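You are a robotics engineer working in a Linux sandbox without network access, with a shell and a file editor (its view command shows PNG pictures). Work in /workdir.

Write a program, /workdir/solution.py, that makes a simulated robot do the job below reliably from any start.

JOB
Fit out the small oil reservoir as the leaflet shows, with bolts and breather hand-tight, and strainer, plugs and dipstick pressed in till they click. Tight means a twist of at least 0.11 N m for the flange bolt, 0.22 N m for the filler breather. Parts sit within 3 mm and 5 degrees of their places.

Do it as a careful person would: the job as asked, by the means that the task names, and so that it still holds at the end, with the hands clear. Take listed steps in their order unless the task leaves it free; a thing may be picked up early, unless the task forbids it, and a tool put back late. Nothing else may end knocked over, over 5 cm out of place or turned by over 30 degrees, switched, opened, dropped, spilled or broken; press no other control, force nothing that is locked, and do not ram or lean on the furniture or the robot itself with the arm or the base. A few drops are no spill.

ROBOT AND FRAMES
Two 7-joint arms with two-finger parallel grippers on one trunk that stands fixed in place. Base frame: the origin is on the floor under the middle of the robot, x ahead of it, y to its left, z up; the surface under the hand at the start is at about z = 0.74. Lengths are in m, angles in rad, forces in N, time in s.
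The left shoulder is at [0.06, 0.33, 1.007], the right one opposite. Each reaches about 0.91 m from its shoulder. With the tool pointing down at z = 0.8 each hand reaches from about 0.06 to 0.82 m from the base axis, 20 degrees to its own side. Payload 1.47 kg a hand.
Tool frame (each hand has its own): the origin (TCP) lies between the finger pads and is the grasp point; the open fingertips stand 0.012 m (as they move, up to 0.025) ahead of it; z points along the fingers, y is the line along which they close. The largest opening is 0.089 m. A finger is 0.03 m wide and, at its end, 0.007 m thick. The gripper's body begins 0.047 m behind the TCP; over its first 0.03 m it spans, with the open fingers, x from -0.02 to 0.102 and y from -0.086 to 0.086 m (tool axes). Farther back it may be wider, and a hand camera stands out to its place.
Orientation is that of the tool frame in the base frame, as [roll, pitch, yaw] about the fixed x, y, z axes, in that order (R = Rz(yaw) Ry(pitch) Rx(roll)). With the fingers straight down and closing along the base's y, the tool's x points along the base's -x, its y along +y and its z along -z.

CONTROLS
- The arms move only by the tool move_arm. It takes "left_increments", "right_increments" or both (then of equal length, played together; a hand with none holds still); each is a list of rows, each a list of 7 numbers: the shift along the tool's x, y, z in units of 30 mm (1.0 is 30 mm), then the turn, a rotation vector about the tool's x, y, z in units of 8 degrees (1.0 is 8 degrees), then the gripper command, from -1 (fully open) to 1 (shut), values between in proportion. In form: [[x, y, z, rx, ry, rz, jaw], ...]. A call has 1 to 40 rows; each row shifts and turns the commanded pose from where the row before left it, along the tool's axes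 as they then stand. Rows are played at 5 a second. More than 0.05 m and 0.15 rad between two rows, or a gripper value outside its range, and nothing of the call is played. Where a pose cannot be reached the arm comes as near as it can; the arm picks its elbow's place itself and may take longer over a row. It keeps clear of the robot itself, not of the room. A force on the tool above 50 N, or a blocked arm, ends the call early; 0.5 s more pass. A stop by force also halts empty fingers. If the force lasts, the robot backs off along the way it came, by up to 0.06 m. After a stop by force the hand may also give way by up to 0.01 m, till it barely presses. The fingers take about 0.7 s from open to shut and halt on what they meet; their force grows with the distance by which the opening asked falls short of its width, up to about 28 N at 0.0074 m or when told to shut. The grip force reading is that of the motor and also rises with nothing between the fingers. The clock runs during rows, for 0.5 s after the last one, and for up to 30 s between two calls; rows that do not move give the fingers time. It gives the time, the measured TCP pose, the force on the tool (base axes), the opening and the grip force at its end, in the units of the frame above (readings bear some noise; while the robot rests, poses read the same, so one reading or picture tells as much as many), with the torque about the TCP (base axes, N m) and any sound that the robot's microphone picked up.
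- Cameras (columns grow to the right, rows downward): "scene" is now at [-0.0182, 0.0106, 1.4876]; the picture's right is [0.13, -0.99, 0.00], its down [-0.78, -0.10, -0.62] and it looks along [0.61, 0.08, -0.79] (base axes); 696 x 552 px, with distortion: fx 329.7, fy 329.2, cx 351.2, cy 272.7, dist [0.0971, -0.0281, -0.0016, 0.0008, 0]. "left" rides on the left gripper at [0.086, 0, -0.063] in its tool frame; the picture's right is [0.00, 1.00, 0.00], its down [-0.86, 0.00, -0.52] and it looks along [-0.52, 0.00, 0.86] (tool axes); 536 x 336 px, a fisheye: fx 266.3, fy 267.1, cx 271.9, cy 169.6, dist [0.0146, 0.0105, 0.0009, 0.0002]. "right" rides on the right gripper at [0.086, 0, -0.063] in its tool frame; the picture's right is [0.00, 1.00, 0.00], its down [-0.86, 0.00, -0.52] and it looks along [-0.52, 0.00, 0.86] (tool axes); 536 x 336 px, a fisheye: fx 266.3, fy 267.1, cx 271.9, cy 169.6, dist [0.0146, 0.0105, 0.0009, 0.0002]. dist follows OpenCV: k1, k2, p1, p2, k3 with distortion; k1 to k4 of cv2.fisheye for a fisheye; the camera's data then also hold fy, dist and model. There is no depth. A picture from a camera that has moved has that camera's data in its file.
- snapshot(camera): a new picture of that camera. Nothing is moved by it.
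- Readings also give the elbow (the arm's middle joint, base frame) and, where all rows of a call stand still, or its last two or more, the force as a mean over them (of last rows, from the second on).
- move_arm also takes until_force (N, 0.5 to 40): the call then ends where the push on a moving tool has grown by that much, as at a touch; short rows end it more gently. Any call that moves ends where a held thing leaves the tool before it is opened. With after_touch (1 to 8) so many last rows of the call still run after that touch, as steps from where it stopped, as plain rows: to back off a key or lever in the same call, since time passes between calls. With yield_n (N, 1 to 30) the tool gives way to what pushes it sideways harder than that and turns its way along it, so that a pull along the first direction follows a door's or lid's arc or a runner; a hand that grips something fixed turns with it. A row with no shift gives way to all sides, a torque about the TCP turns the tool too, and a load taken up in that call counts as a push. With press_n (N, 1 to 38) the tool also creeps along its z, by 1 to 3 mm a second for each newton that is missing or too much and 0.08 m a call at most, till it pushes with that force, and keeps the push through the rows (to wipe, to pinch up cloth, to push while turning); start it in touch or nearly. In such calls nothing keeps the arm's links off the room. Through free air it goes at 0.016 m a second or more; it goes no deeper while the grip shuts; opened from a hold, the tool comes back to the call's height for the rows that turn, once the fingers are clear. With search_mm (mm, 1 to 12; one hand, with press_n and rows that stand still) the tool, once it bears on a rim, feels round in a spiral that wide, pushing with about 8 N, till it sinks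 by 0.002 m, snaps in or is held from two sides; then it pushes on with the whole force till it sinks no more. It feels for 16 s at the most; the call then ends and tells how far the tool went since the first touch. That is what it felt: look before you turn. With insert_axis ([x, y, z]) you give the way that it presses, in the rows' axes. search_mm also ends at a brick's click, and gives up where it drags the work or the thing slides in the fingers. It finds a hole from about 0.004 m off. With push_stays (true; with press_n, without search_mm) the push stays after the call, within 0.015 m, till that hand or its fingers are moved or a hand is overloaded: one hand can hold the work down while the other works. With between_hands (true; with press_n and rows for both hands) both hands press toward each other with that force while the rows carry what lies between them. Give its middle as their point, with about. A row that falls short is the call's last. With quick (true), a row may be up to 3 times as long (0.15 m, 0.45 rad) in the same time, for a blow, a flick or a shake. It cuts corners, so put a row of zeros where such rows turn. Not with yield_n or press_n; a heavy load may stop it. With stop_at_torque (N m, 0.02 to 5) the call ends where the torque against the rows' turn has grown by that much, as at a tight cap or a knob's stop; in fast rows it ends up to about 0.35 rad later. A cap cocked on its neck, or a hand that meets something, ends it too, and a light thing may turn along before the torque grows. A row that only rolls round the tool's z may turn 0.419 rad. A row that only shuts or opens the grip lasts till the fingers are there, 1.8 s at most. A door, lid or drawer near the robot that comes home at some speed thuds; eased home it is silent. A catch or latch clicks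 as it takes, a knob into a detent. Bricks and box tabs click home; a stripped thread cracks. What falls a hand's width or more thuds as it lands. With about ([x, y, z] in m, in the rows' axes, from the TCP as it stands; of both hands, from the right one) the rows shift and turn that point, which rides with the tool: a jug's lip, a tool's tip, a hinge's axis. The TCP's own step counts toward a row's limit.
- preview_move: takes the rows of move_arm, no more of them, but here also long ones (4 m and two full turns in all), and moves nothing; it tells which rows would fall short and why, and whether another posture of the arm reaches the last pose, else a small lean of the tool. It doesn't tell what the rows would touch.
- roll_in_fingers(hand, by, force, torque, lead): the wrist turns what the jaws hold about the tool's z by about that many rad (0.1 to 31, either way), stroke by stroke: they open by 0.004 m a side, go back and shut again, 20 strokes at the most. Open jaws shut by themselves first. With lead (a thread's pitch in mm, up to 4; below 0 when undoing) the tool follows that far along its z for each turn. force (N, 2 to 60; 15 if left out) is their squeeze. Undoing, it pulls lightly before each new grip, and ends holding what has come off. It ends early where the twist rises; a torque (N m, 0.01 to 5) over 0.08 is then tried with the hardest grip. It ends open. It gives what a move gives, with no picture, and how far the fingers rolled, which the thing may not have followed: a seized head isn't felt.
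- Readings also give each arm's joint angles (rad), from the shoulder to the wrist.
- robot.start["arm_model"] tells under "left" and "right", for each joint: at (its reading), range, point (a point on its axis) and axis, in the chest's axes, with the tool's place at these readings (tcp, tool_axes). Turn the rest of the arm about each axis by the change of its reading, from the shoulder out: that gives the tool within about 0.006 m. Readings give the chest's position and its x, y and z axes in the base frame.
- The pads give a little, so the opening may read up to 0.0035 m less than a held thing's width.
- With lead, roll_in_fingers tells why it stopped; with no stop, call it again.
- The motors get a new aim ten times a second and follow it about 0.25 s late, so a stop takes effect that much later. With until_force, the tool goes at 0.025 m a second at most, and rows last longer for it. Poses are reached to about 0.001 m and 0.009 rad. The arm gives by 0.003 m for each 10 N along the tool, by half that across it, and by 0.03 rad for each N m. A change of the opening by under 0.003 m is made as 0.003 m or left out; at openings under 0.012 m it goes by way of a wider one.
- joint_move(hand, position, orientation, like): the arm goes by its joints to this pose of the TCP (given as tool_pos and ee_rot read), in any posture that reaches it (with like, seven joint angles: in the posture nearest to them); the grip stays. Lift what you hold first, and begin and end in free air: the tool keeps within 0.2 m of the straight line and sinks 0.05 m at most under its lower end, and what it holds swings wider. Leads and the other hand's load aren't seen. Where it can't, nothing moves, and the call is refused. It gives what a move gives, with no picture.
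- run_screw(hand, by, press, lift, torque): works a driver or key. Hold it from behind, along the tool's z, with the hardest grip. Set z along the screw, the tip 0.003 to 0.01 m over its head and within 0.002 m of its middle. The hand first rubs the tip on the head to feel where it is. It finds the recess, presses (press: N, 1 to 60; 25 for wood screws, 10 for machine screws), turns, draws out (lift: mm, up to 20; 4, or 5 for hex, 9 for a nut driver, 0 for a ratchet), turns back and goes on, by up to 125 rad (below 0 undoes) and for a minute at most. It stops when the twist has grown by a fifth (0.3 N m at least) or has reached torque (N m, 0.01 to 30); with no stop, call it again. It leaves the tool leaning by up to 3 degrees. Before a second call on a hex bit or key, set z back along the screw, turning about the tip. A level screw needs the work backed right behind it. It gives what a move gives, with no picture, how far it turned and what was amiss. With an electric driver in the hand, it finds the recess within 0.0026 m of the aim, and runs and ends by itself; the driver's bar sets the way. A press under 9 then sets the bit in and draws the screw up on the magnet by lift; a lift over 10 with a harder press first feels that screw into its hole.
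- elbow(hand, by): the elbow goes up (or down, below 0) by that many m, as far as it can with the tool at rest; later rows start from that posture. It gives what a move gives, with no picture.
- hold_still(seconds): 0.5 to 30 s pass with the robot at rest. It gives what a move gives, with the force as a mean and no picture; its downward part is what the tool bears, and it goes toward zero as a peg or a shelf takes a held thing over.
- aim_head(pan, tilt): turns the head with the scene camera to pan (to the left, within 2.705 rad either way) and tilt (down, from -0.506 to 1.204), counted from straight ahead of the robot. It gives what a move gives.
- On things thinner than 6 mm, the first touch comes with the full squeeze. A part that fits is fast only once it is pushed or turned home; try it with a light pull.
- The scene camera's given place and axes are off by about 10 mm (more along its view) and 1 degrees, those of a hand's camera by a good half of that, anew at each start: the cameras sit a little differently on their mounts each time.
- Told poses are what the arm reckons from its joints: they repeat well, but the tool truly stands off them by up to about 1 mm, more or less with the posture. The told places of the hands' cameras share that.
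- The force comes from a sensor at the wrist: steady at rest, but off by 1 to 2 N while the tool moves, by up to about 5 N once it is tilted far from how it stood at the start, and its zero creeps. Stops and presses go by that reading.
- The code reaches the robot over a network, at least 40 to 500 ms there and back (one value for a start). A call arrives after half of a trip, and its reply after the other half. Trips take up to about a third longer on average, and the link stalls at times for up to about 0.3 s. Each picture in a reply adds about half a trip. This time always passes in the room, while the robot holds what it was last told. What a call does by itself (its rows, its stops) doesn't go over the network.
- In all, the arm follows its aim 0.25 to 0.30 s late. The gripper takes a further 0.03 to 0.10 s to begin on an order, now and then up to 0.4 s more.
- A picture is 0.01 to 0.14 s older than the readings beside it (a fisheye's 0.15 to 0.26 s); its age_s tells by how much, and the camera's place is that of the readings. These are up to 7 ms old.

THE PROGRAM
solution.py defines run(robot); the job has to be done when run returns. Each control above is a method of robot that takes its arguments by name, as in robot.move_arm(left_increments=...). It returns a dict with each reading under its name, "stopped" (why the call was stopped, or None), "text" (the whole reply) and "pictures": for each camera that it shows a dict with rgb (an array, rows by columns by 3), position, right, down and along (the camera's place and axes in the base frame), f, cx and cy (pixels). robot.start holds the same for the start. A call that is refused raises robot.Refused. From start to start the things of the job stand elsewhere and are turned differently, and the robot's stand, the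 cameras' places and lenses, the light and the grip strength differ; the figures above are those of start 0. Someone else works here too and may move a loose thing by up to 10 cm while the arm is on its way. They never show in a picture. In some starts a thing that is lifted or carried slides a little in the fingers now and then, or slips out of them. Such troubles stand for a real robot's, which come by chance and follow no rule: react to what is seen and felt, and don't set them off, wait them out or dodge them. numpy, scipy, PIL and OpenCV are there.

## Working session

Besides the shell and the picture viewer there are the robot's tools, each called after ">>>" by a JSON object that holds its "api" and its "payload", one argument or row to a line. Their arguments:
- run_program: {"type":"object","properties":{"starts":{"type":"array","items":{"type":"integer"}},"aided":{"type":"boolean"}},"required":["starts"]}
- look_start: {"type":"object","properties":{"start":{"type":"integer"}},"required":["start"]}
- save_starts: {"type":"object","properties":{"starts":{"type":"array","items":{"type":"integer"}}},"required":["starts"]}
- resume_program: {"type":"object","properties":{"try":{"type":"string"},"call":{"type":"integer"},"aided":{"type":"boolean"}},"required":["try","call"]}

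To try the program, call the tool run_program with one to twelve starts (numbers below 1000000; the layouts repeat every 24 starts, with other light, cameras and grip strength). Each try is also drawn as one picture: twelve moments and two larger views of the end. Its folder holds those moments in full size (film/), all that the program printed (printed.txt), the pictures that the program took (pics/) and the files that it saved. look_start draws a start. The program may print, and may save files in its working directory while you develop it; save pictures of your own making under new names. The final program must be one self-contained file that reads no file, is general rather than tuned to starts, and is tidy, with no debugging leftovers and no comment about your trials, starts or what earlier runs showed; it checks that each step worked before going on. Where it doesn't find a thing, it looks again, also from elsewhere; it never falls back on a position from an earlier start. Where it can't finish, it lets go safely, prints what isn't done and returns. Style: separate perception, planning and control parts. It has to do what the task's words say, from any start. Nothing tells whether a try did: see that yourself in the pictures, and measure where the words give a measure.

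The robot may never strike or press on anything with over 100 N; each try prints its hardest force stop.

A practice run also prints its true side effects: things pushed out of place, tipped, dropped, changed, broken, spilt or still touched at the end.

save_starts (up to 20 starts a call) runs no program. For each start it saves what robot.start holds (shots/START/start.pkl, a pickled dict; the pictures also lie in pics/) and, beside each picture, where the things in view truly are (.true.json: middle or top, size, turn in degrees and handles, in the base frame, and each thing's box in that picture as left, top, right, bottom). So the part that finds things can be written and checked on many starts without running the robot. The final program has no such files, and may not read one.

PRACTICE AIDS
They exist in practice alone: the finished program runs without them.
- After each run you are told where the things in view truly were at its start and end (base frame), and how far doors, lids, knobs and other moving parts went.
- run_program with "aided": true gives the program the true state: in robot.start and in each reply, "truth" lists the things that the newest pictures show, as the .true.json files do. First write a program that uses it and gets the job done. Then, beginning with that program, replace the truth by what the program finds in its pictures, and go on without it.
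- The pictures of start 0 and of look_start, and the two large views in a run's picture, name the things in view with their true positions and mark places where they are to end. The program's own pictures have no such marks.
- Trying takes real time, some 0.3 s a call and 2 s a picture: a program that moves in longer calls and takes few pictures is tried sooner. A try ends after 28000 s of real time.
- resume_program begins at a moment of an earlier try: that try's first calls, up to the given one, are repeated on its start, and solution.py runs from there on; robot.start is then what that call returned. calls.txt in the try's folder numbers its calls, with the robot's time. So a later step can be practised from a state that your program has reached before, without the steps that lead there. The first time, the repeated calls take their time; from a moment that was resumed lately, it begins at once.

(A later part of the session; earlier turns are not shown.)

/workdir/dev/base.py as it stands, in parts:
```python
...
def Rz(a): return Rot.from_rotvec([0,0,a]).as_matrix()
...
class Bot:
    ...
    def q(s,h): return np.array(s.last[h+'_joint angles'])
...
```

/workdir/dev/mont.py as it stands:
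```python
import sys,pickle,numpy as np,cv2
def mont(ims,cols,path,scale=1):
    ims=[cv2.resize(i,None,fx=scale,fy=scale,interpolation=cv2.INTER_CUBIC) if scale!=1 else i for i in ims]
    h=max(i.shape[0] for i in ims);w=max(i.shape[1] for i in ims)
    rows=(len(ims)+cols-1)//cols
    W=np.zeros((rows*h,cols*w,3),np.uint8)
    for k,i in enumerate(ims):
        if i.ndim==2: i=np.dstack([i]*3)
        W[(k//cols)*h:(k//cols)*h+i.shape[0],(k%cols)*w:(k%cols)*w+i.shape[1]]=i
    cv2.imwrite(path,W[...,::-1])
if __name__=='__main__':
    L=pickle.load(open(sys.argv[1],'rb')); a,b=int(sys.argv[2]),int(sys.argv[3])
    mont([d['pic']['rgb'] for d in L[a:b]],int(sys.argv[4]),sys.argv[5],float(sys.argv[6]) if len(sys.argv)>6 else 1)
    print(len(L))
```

View /workdir/tmp/a.png

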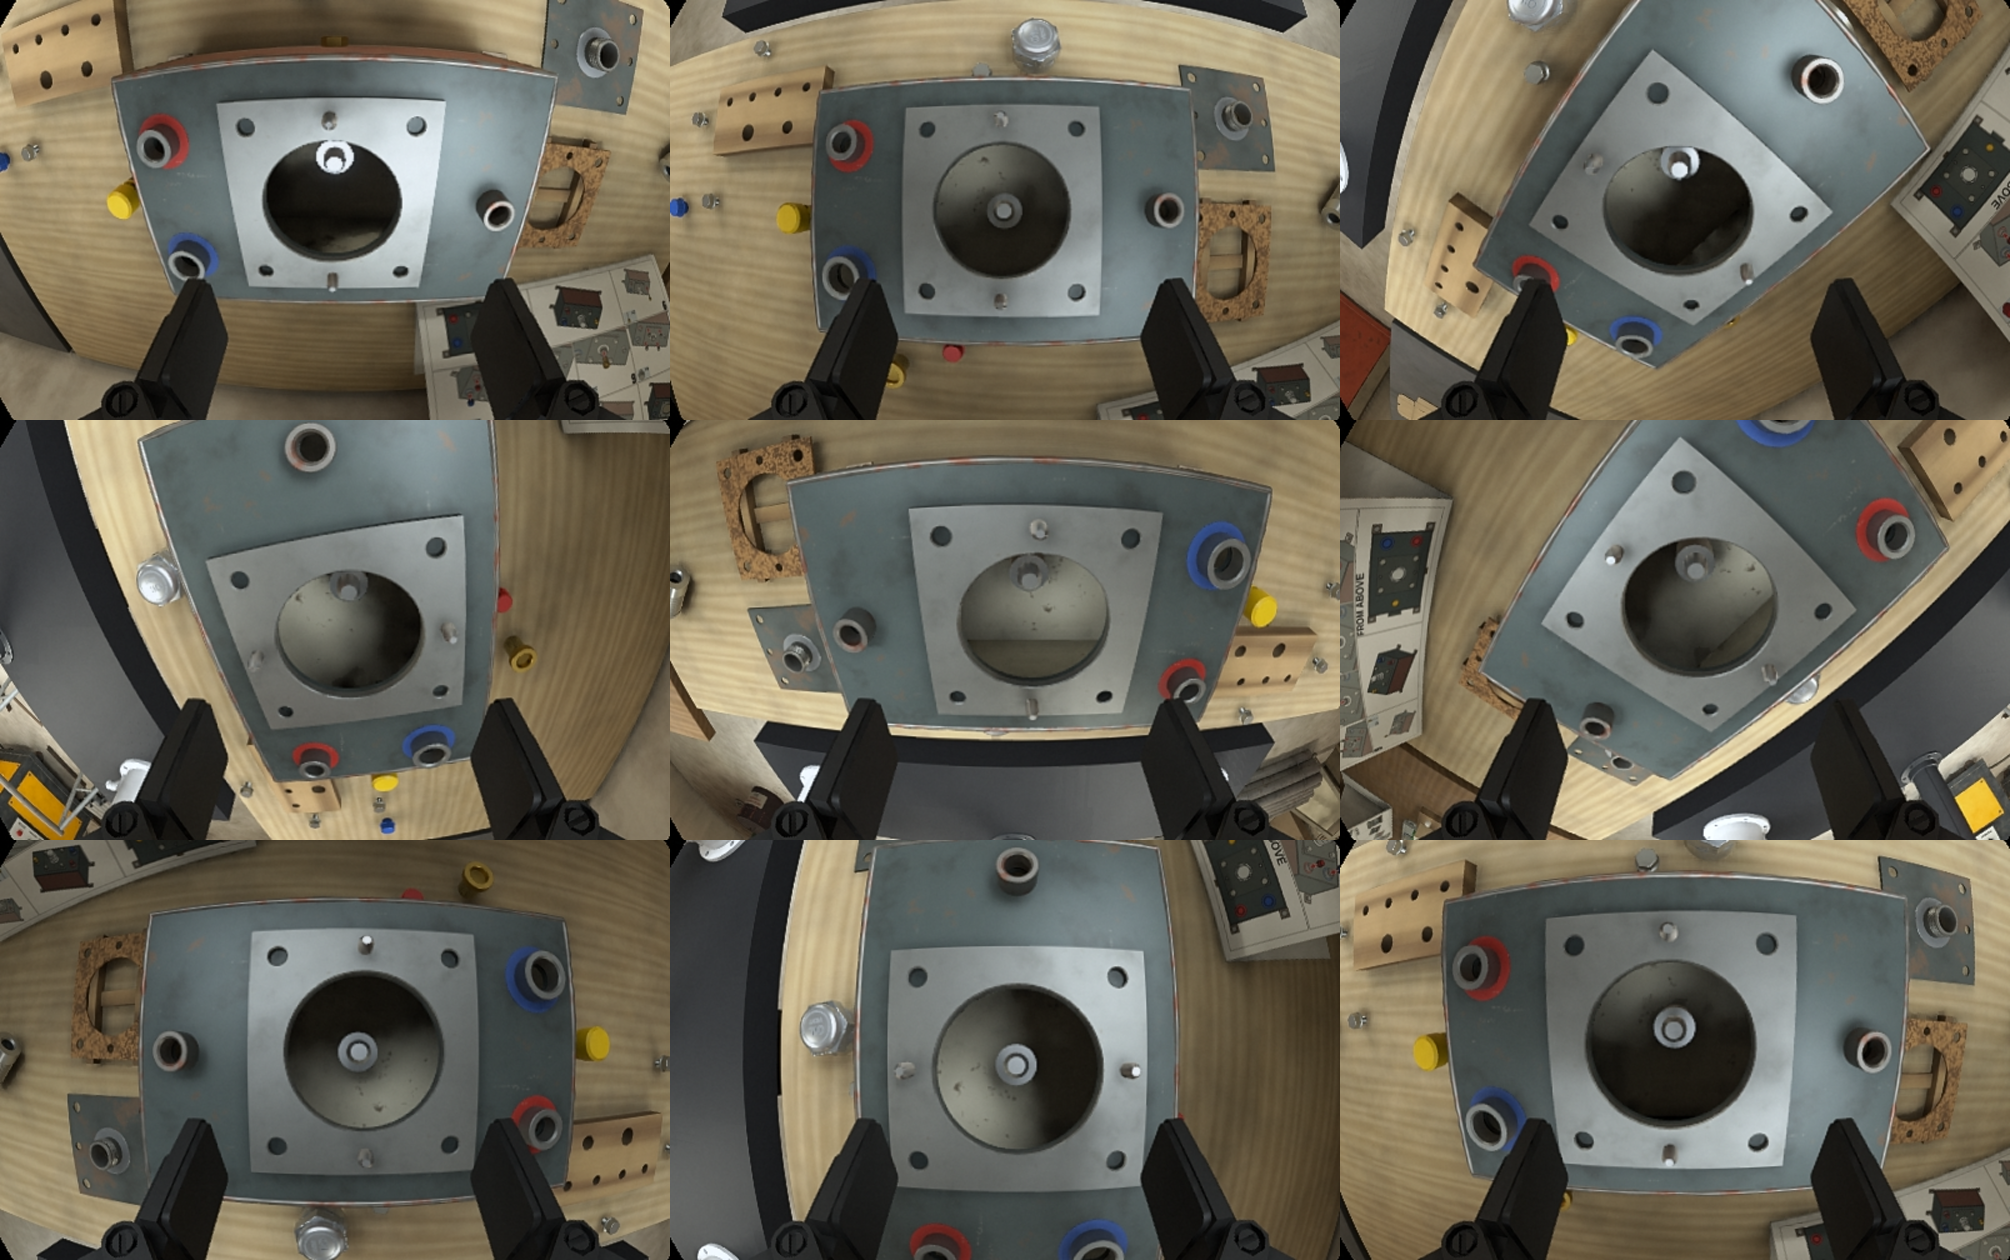

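View /workdir/tmp/b.png

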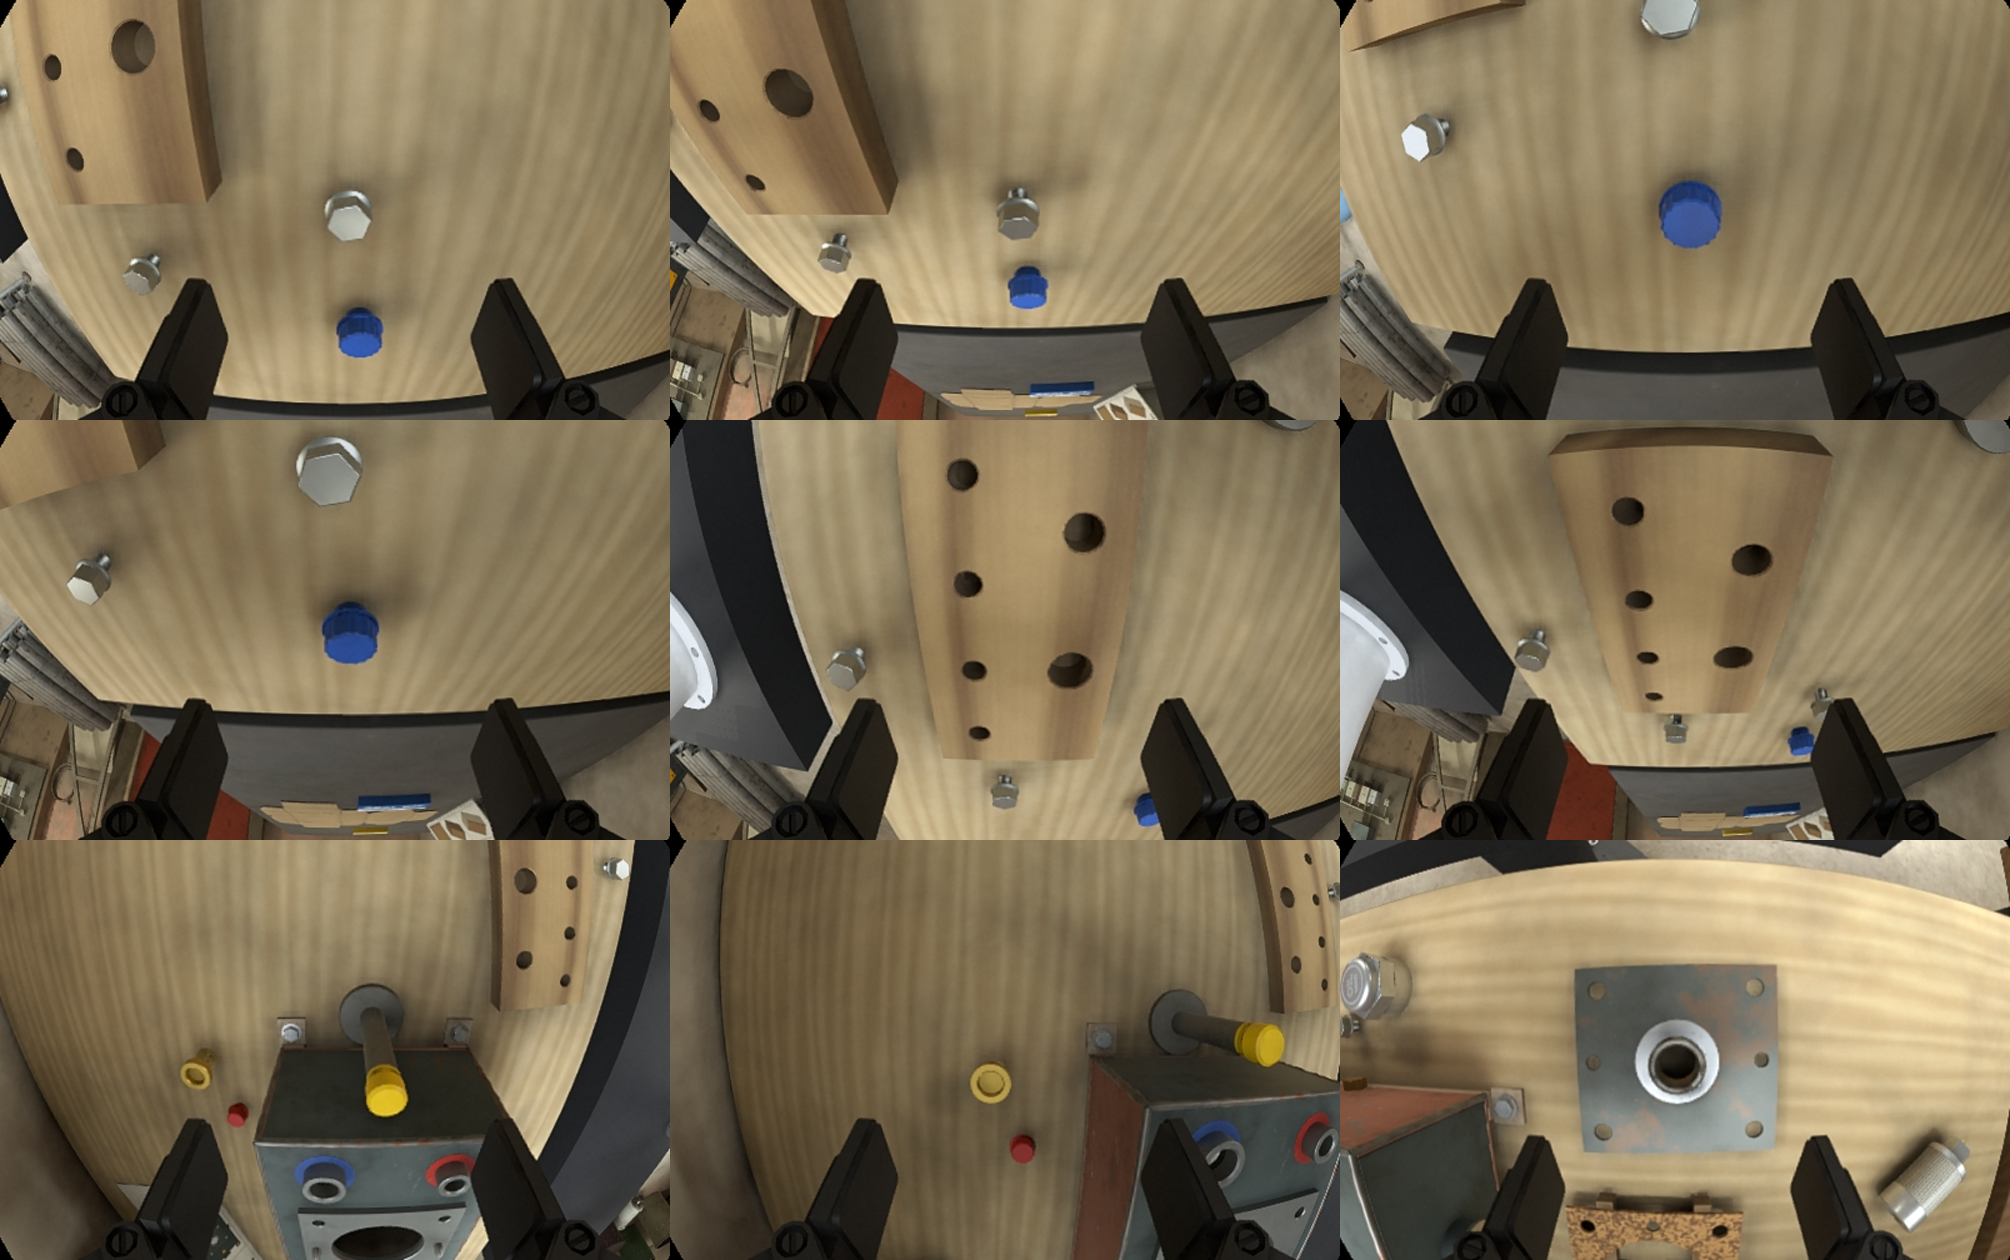

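View /workdir/tmp/c.png

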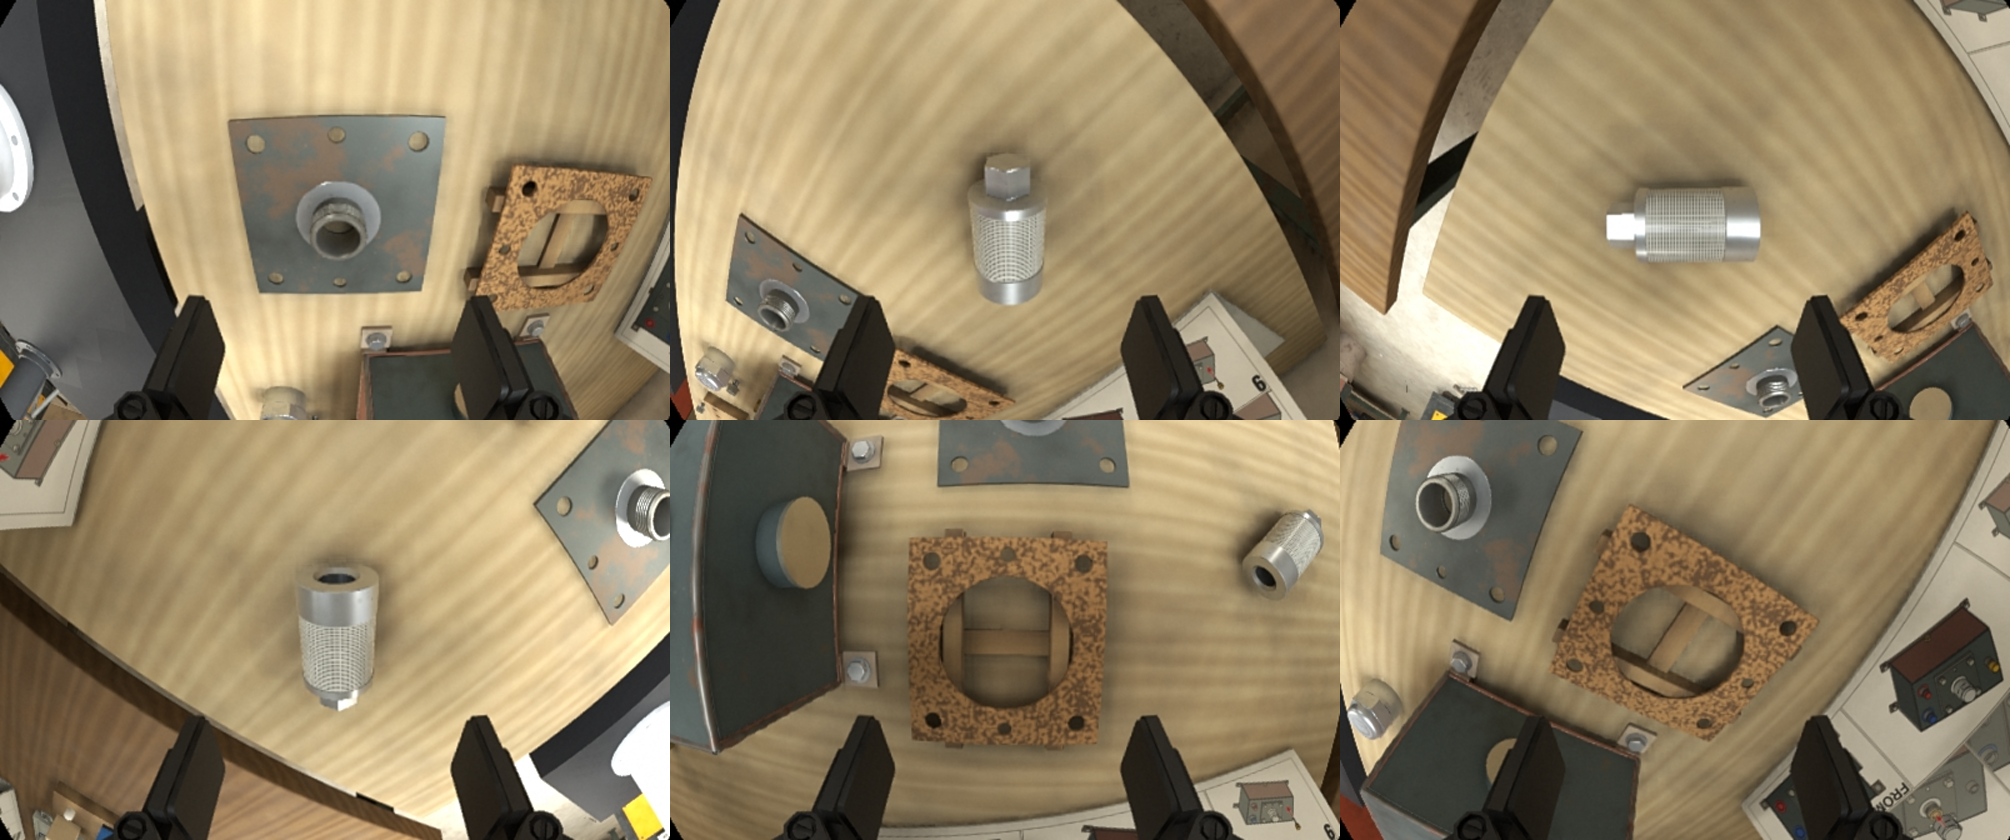

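View /workdir/tmp/d.png

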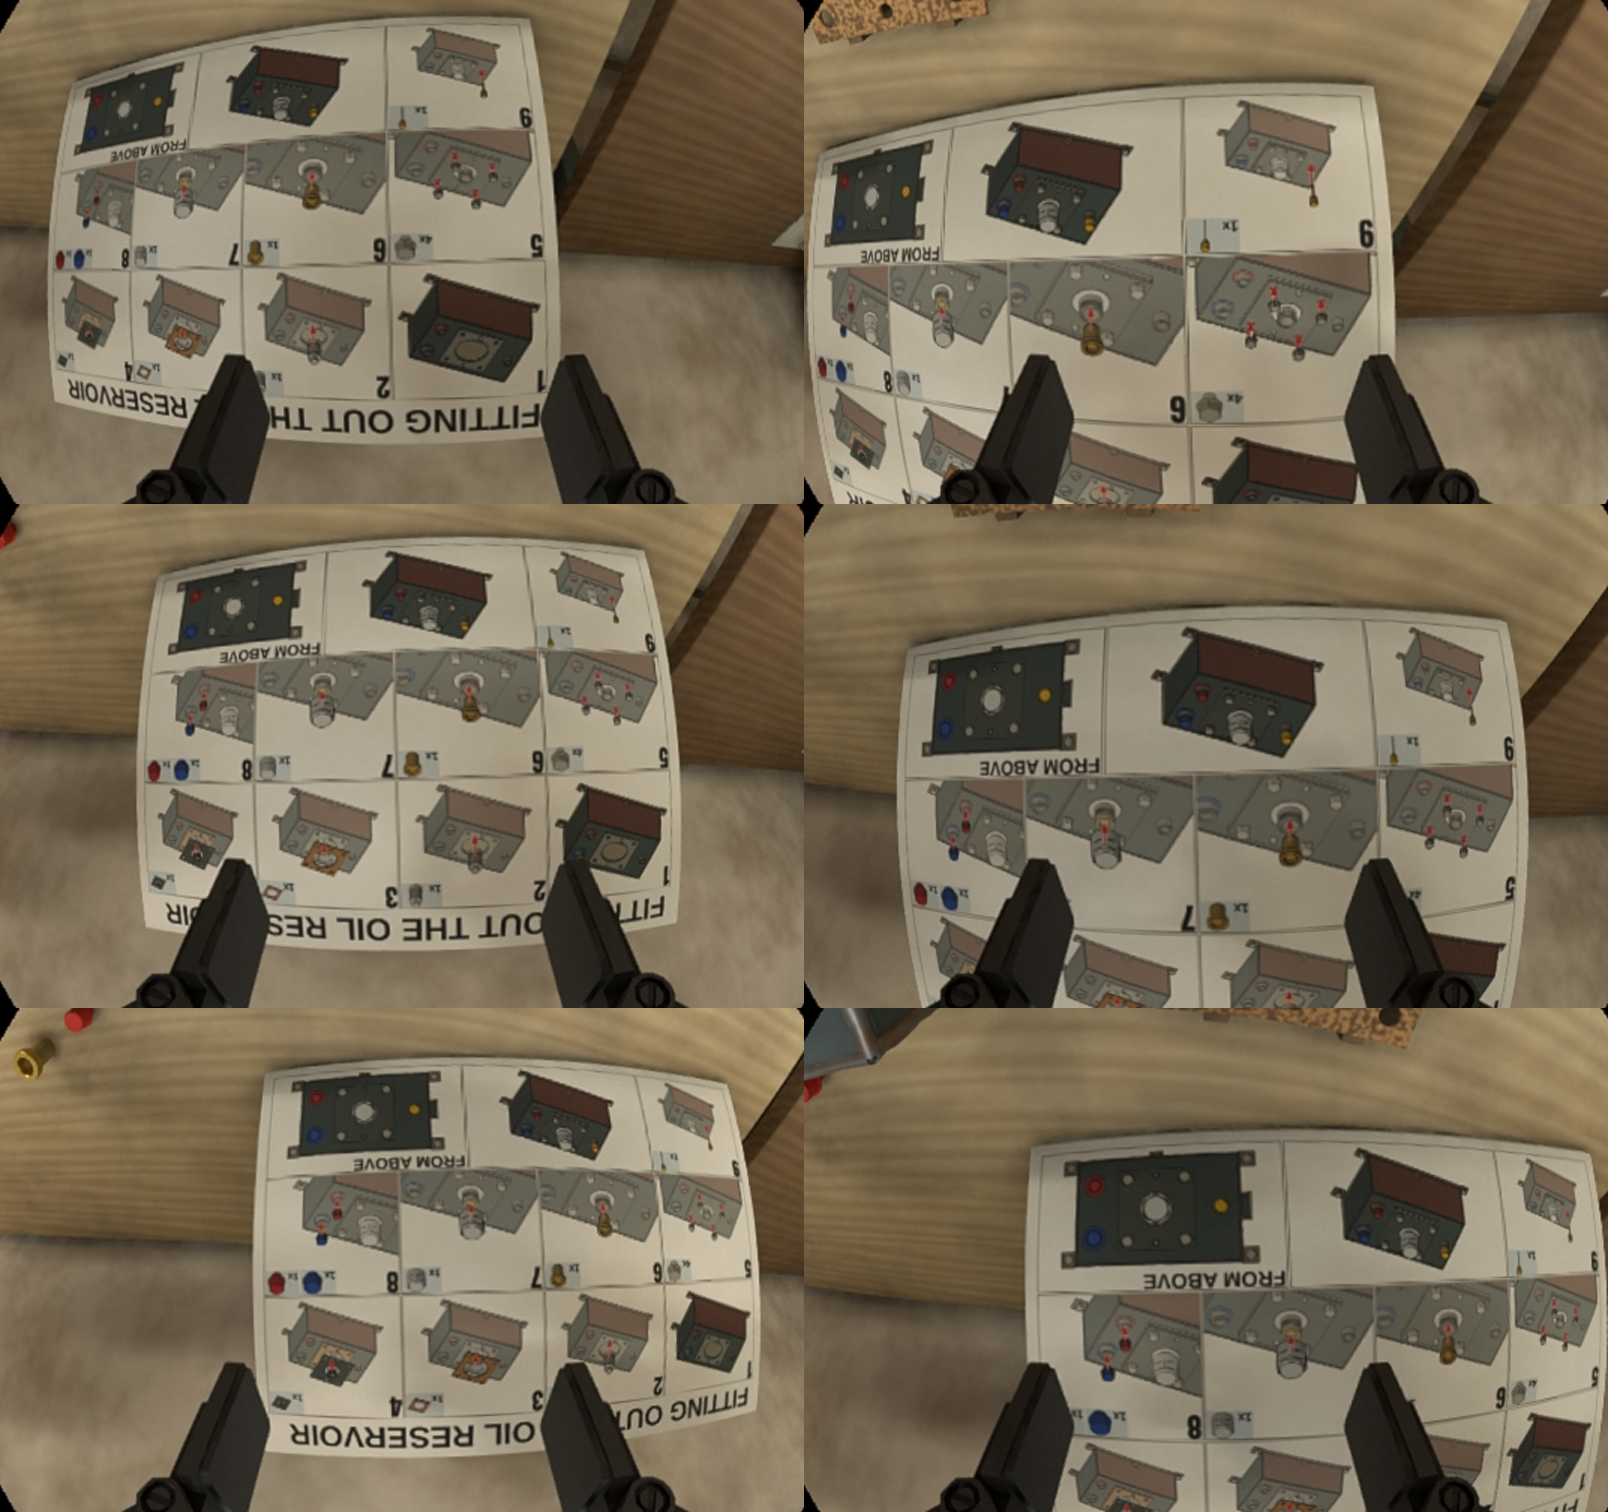

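```bash
cd /workdir; cat > dev/met.py <<'EOF'
import sys; sys.path.insert(0,'/workdir/dev')
from base import *
from mont import mont
from scipy.ndimage import map_coordinates
from scipy.optimize import least_squares
np.set_printoptions(precision=4,suppress=True,linewidth=200)
class V:
    def __init__(s,d,he=np.zeros(6)):
        c=d['pic']; s.c=c; s.rgb=c['rgb']; s.img=c['rgb'].astype(np.float32); s.d=d
        s.p0=np.array(c['position']); s.R0=Rot.from_matrix(np.c_[c['right'],c['down'],c['along']]).as_matrix(); s.set(he)
    def set(s,he): s.p=s.p0+s.R0@he[:3]; s.R=s.R0@Rot.from_rotvec(he[3:6]).as_matrix(); s.k=he[6:] if len(he)>6 else np.zeros(3); return s
    def proj(s,P):
        X=(np.asarray(P)-s.p)@s.R; r=np.hypot(X[...,0],X[...,1])+1e-12; th=np.arctan2(r,X[...,2]); k=s.c['dist']; t2=th*th
        td=th*(1+t2*(k[0]+t2*(k[1]+t2*(k[2]+t2*k[3]))))*(1+s.k[0])
        return np.stack([s.c['f']*td*X[...,0]/r+s.c['cx']+s.k[1],s.c['fy']*td*X[...,1]/r+s.c['cy']+s.k[2]],-1)
    def ray(s,uv):
        c=s.c;K=np.array([[c['f'],0,c['cx']],[0,c['fy'],c['cy']],[0,0,1]])
        x=cv2.fisheye.undistortPoints(np.array([[uv]],float),K,np.array(c['dist']))[0,0]; d=s.R@np.r_[x,1]; return d/np.linalg.norm(d)
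    def plane(s,uv,z): d=s.ray(uv); return s.p+d*(z-s.p[2])/d[2]
    def ortho(s,c,z,half,res,ax=None):
        g=np.arange(-half,half,res)+res/2; A,B=np.meshgrid(g,g,indexing='ij')
        e0,e1=(np.array([-1.,0,0]),np.array([0,-1.,0])) if ax is None else ax
        P=np.array([c[0],c[1],z])+A[...,None]*e0+B[...,None]*e1; uv=s.proj(P).astype(np.float32)
        return cv2.remap(s.rgb,uv[...,0],uv[...,1],cv2.INTER_CUBIC)
def tri(vs,uvs):
    A=np.zeros((3,3));b=np.zeros(3)
    for v,uv in zip(vs,uvs):
        d=v.ray(uv);M=np.eye(3)-np.outer(d,d);A+=M;b+=M@v.p
    return np.linalg.solve(A,b)
EOF
cat > dev/m1.py <<'EOF'
from met import *
L=pickle.load(open('/workdir/runs/005_start2/log.pkl','rb'))
vs=[V(d) for d in L[:9]]
# montage px
H={ # holes: near-right(red side), near-left, far-right(blue), far-left ; dowel near, far; red, blue, stick; spigot
0:dict(h0=(245,126),h1=(416,125),h2=(266,270),h3=(400,271),red=(154,147),st=(498,213),sp=(335,164),d0=(329,124),d1=(332,288),c0=(217,102),c1=(446,99),t0=(113,76),t1=(557,73)),
1:dict(h0=(927,129),h1=(1076,129),h2=(927,291),h3=(1077,292),red=(844,144),st=(1169,211),sp=(1004,211),blue=(839,276),c0=(905,107),c1=(1100,106),t0=(820,90),t1=(1191,88)),
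2:dict(h0=(1560,221),h1=(1657,92),h2=(1691,304),h3=(1798,213),st=(1821,81),sp=(1679,170),blue=(1633,344),t3=(1929,149),t2=(1657,368)),
3:dict(h0=(286,711),h1=(239,580),h2=(440,690),h3=(436,546),red=(314,768),blue=(431,753),st=(310,447)),
4:dict(h0=(1104,696),h1=(957,696),h2=(1130,538),h3=(941,536),red=(1189,691),blue=(1229,563),st=(851,635),t3=(787,482),t2=(1272,488),c2=(1163,512),c3=(908,507)),
5:dict(h0=(1823,611),h1=(1711,709),h2=(1684,482),h3=(1574,619),red=(1894,537),st=(1594,726),t0=(1949,546),t1=(1672,778)),
6:dict(h0=(450,1144),h1=(277,1145),h2=(450,958),h3=(277,957),red=(544,1129),blue=(546,974),st=(171,1051),sp=(358,1051),d1=(367,940),t3=(150,913),t2=(566,923)),
7:dict(h0=(918,1160),h1=(917,976),h2=(1117,1159),h3=(1117,976),st=(1017,865),sp=(1016,1064),d1=(1136,1071)),
8:dict(h0=(1574,945),h1=(1766,944),h2=(1584,1140),h3=(1751,1140),red=(1473,967),blue=(1487,1129),st=(1875,1051),sp=(1674,1028),d1=(1669,1161),t0=(1444,901),t1=(1906,897))}
obs=[(i,n,((u+.5-(i%3)*670)/1.25-.5,(w+.5-(i//3)*420)/1.25-.5)) for i in H for n,(u,w) in H[i].items()]
names=sorted({n for _,n,_ in obs if sum(m==n for _,m,_ in obs)>1})
obs=[o for o in obs if o[1] in names]
X0=np.array([tri([vs[i] for i,m,uv in obs if m==n],[uv for i,m,uv in obs if m==n]) for n in names])
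def res(x):
    for v in vs: v.set(x[:6])
    X=x[6:].reshape(-1,3)
    return np.concatenate([vs[i].proj(X[names.index(n)])-uv for i,n,uv in obs]+[x[:3]/0.01*.3])
r=least_squares(res,np.r_[np.zeros(6),X0.ravel()],x_scale=0.001)
print(r.x[:6],np.sqrt(np.mean(r.fun**2)))
for n,X in zip(names,r.x[6:].reshape(-1,3)): print(n,X)
EOF
cd dev; python3 m1.py
```

```text
[-0.0025  0.0024  0.0022  0.0036 -0.0131  0.0013] 0.7373971779722773
blue [ 0.5143 -0.1151  0.8816]
c0 [ 0.4038 -0.0715  0.8761]
c1 [0.4038 0.0537 0.8748]
d1 [ 0.5253 -0.0098  0.8889]
h0 [ 0.4189 -0.0565  0.8754]
h1 [0.4191 0.0377 0.8754]
h2 [ 0.5212 -0.0565  0.876 ]
h3 [0.5214 0.0372 0.8753]
red [ 0.4259 -0.113   0.8822]
sp [ 0.47   -0.0091  0.8099]
st [0.4704 0.0946 0.8849]
t0 [ 0.381  -0.1454  0.8678]
t1 [0.3821 0.1263 0.8683]
t2 [ 0.558  -0.1485  0.8664]
t3 [0.5582 0.1245 0.8712]
```

```bash
cd /workdir; cat >> dev/met.py <<'EOF'
def circle(c,r,n=40,e0=(1,0,0),e1=(0,1,0),a0=0,a1=2*np.pi):
    a=a0+(a1-a0)*(np.arange(n)+.5)/n; d=np.cos(a)[:,None]*np.array(e0,float)+np.sin(a)[:,None]*np.array(e1,float)
    t=-np.sin(a)[:,None]*np.array(e0,float)+np.cos(a)[:,None]*np.array(e1,float)
    return np.array(c)+r*d,t
def seg(a,b,n=20):
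    a=np.array(a,float);b=np.array(b,float); t=(np.arange(n)+.5)/n
    return a+t[:,None]*(b-a),np.tile((b-a)/np.linalg.norm(b-a),(n,1))
def find_edges(v,P,T,rng=3,pol=0,thr=4):
    uv=v.proj(P); t=v.proj(P+T*1e-4)-uv; t/=np.linalg.norm(t,axis=1)[:,None]+1e-12; n=np.c_[t[:,1],-t[:,0]]
    s=np.arange(-rng-1,rng+1.01,.5); q=uv[:,None]+s[None,:,None]*n[:,None]
    g=v.img.mean(2)
    I=sum(map_coordinates(g,[q[...,1]+k*t[:,1:2],q[...,0]+k*t[:,0:1]],order=1) for k in(-1,0,1))/3
    G=I[:,2:]-I[:,:-2]; G=np.abs(G) if pol==0 else G*pol; s=s[1:-1]
    k=np.argmax(G[:,1:-1],1)+1; i=np.arange(len(P)); a,b,c=G[i,k-1],G[i,k],G[i,k+1]
    ok=(b>=a)&(b>=c)&(b>thr)&(uv[:,0]>3)&(uv[:,0]<532)&(uv[:,1]>3)&(uv[:,1]<332)
    off=s[k]+.25*(a-c)/np.minimum(a-2*b+c,-1e-6)
    return uv+off[:,None]*n,n,ok
def fit(vs,model,x0,he,free_he=True,ranges=(4,3,2,1.5,1.5),fixed=(),prior=None):
    names=[k for k in x0 if k not in fixed]; x=np.r_[he,[x0[k] for k in names]]; m=len(he)
    def unpack(x): return {**x0,**dict(zip(names,x[m:]))}
    for rng in ranges:
        E=[]
        for v in vs:
            v.set(x[:m]); E.append([find_edges(v,P,T,rng,pol) for P,T,pol in model(unpack(x),v)])
        def res(x):
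            out=[(x[:m]-he)*(1 if free_he else 1e6),(x[m:]-np.array([x0[k] for k in names]))*30]
            for v,e in zip(vs,E):
                v.set(x[:m])
                for (P,T,pol),(uv,n,ok) in zip(model(unpack(x),v),e): out.append(((v.proj(P)-uv)*n).sum(1)[ok])
            return np.concatenate(out)
        r=least_squares(res,x,loss='cauchy',f_scale=.4,x_scale=1e-3,max_nfev=15); x=r.x
    print('n',len(r.fun),'med',np.median(np.abs(r.fun)))
    for v in vs: v.set(x[:m])
    return unpack(x),x[:m]
def draw(v,curves,scale=3,box=None):
    im=cv2.resize(v.rgb,None,fx=scale,fy=scale,interpolation=cv2.INTER_CUBIC)
    allp=[]
    for P,*_ in curves:
        for u in v.proj(P): cv2.circle(im,tuple(np.round(((u+.5)*scale-.5)*16).astype(int)),12,(0,255,0),-1,cv2.LINE_AA,4); allp.append(u)
    if box is not None:
        c=(np.min(allp,0)+np.max(allp,0))/2*scale; im=cv2.getRectSubPix(im,(box*scale,box*scale),tuple(map(float,c)))
    return im
EOF
cat > dev/m2.py <<'EOF'
from met import *
L=pickle.load(open('/workdir/runs/005_start2/log.pkl','rb'))
vs=[V(d) for d in L[:9]]
def model(p,v):
    R=Rz(p['yaw']);o=np.array([p['x'],p['y'],0]); C=[]
    z=p['z']
    C.append((*circle([0,0,z],p['ro'],80),0))
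    for a in(-1,1):
        for b in(-1,1): C.append((*circle([a*p['hx'],b*p['hy'],z],p['rh'],20),0))
        C.append((*seg([a*p['fx'],-.055,z],[a*p['fx'],.055,z]),0)); C.append((*seg([-.06,a*p['fy'],z],[.06,a*p['fy'],z]),0))
        C.append((*seg([a*p['tx'],-.12,p['tz']],[a*p['tx'],.12,p['tz']]),0)); C.append((*seg([-.08,a*p['ty'],p['tz']],[.08,a*p['ty'],p['tz']]),0))
        C.append((*circle([a*p['dx'],0,p['dz']],p['dr'],10),0))
    for n in 'rbs':
        for k in 'io': C.append((*circle([p[n+'x'],p[n+'y'],p[n+'z']],p[n+'r'+k],24),0))
    for n in 'rb': C.append((*circle([p[n+'x'],p[n+'y'],p['cz']],p[n+'c'],30),0))
    C.append((*circle([0,0,p['pz']],p['pr'],16),0))
    C.append((*circle([0,0,p['qz']],p['qr'],24),0))
    return [(P@R.T+o,T@R.T,pol) for P,T,pol in C]
x0=dict(x=.470,y=-.0094,yaw=0,z=.8755,ro=.043,hx=.051,hy=.047,rh=.005,fx=.066,fy=.062,tx=.088,ty=.136,tz=.868,dx=.055,dz=.889,dr=.0025,
rx=-.044,ry=-.104,rz=.882,rri=.0075,rro=.0115,bx=.044,by=-.105,bz=.882,bri=.0095,bro=.0135,sx=0,sy=.104,sz=.885,sri=.007,sro=.011,cz=.869,rc=.017,bc=.019,pz=.81,pr=.006,qz=.785,qr=.016)
p,he=fit(vs,model,x0,np.array([-0.0025,0.0024,0.0022,0.0036,-0.0131,0.0013,0,0,0]),ranges=(3,2,1.5,1.5))
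print(he); print({k:round(float(v),4) for k,v in p.items()})
mont([draw(vs[i],model(p,vs[i]),3)[100:900,200:1300] for i in (1,4,6,5)],2,'/workdir/tmp/a.png',.9)
EOF
cd dev; time python3 m2.py
```

```text
n 4659 med 0.3103839171578949
[-0.0031  0.0031  0.003  -0.0005 -0.0098 -0.0008  0.0065 -0.2127  2.0493]
{'x': 0.4702, 'y': -0.0093, 'yaw': 0.0005, 'z': 0.8764, 'ro': 0.0417, 'hx': 0.0503, 'hy': 0.0463, 'rh': 0.0051, 'fx': 0.0654, 'fy': 0.0615, 'tx': 0.0858, 'ty': 0.1333, 'tz': 0.8707, 'dx': 0.0543, 'dz': 0.8899, 'dr': 0.0019, 'rx': -0.0436, 'ry': -0.103, 'rz': 0.8833, 'rri': 0.0071, 'rro': 0.0117, 'bx': 0.0434, 'by': -0.1031, 'bz': 0.8834, 'bri': 0.0097, 'bro': 0.0142, 'sx': -0.0001, 'sy': 0.1028, 'sz': 0.8866, 'sri': 0.0079, 'sro': 0.0104, 'cz': 0.871, 'rc': 0.0178, 'bc': 0.0202, 'pz': 0.8095, 'pr': 0.006, 'qz': 0.7934, 'qr': 0.0149}
real	0m18.073s
user	0m21.045s
sys	0m0.228s
```

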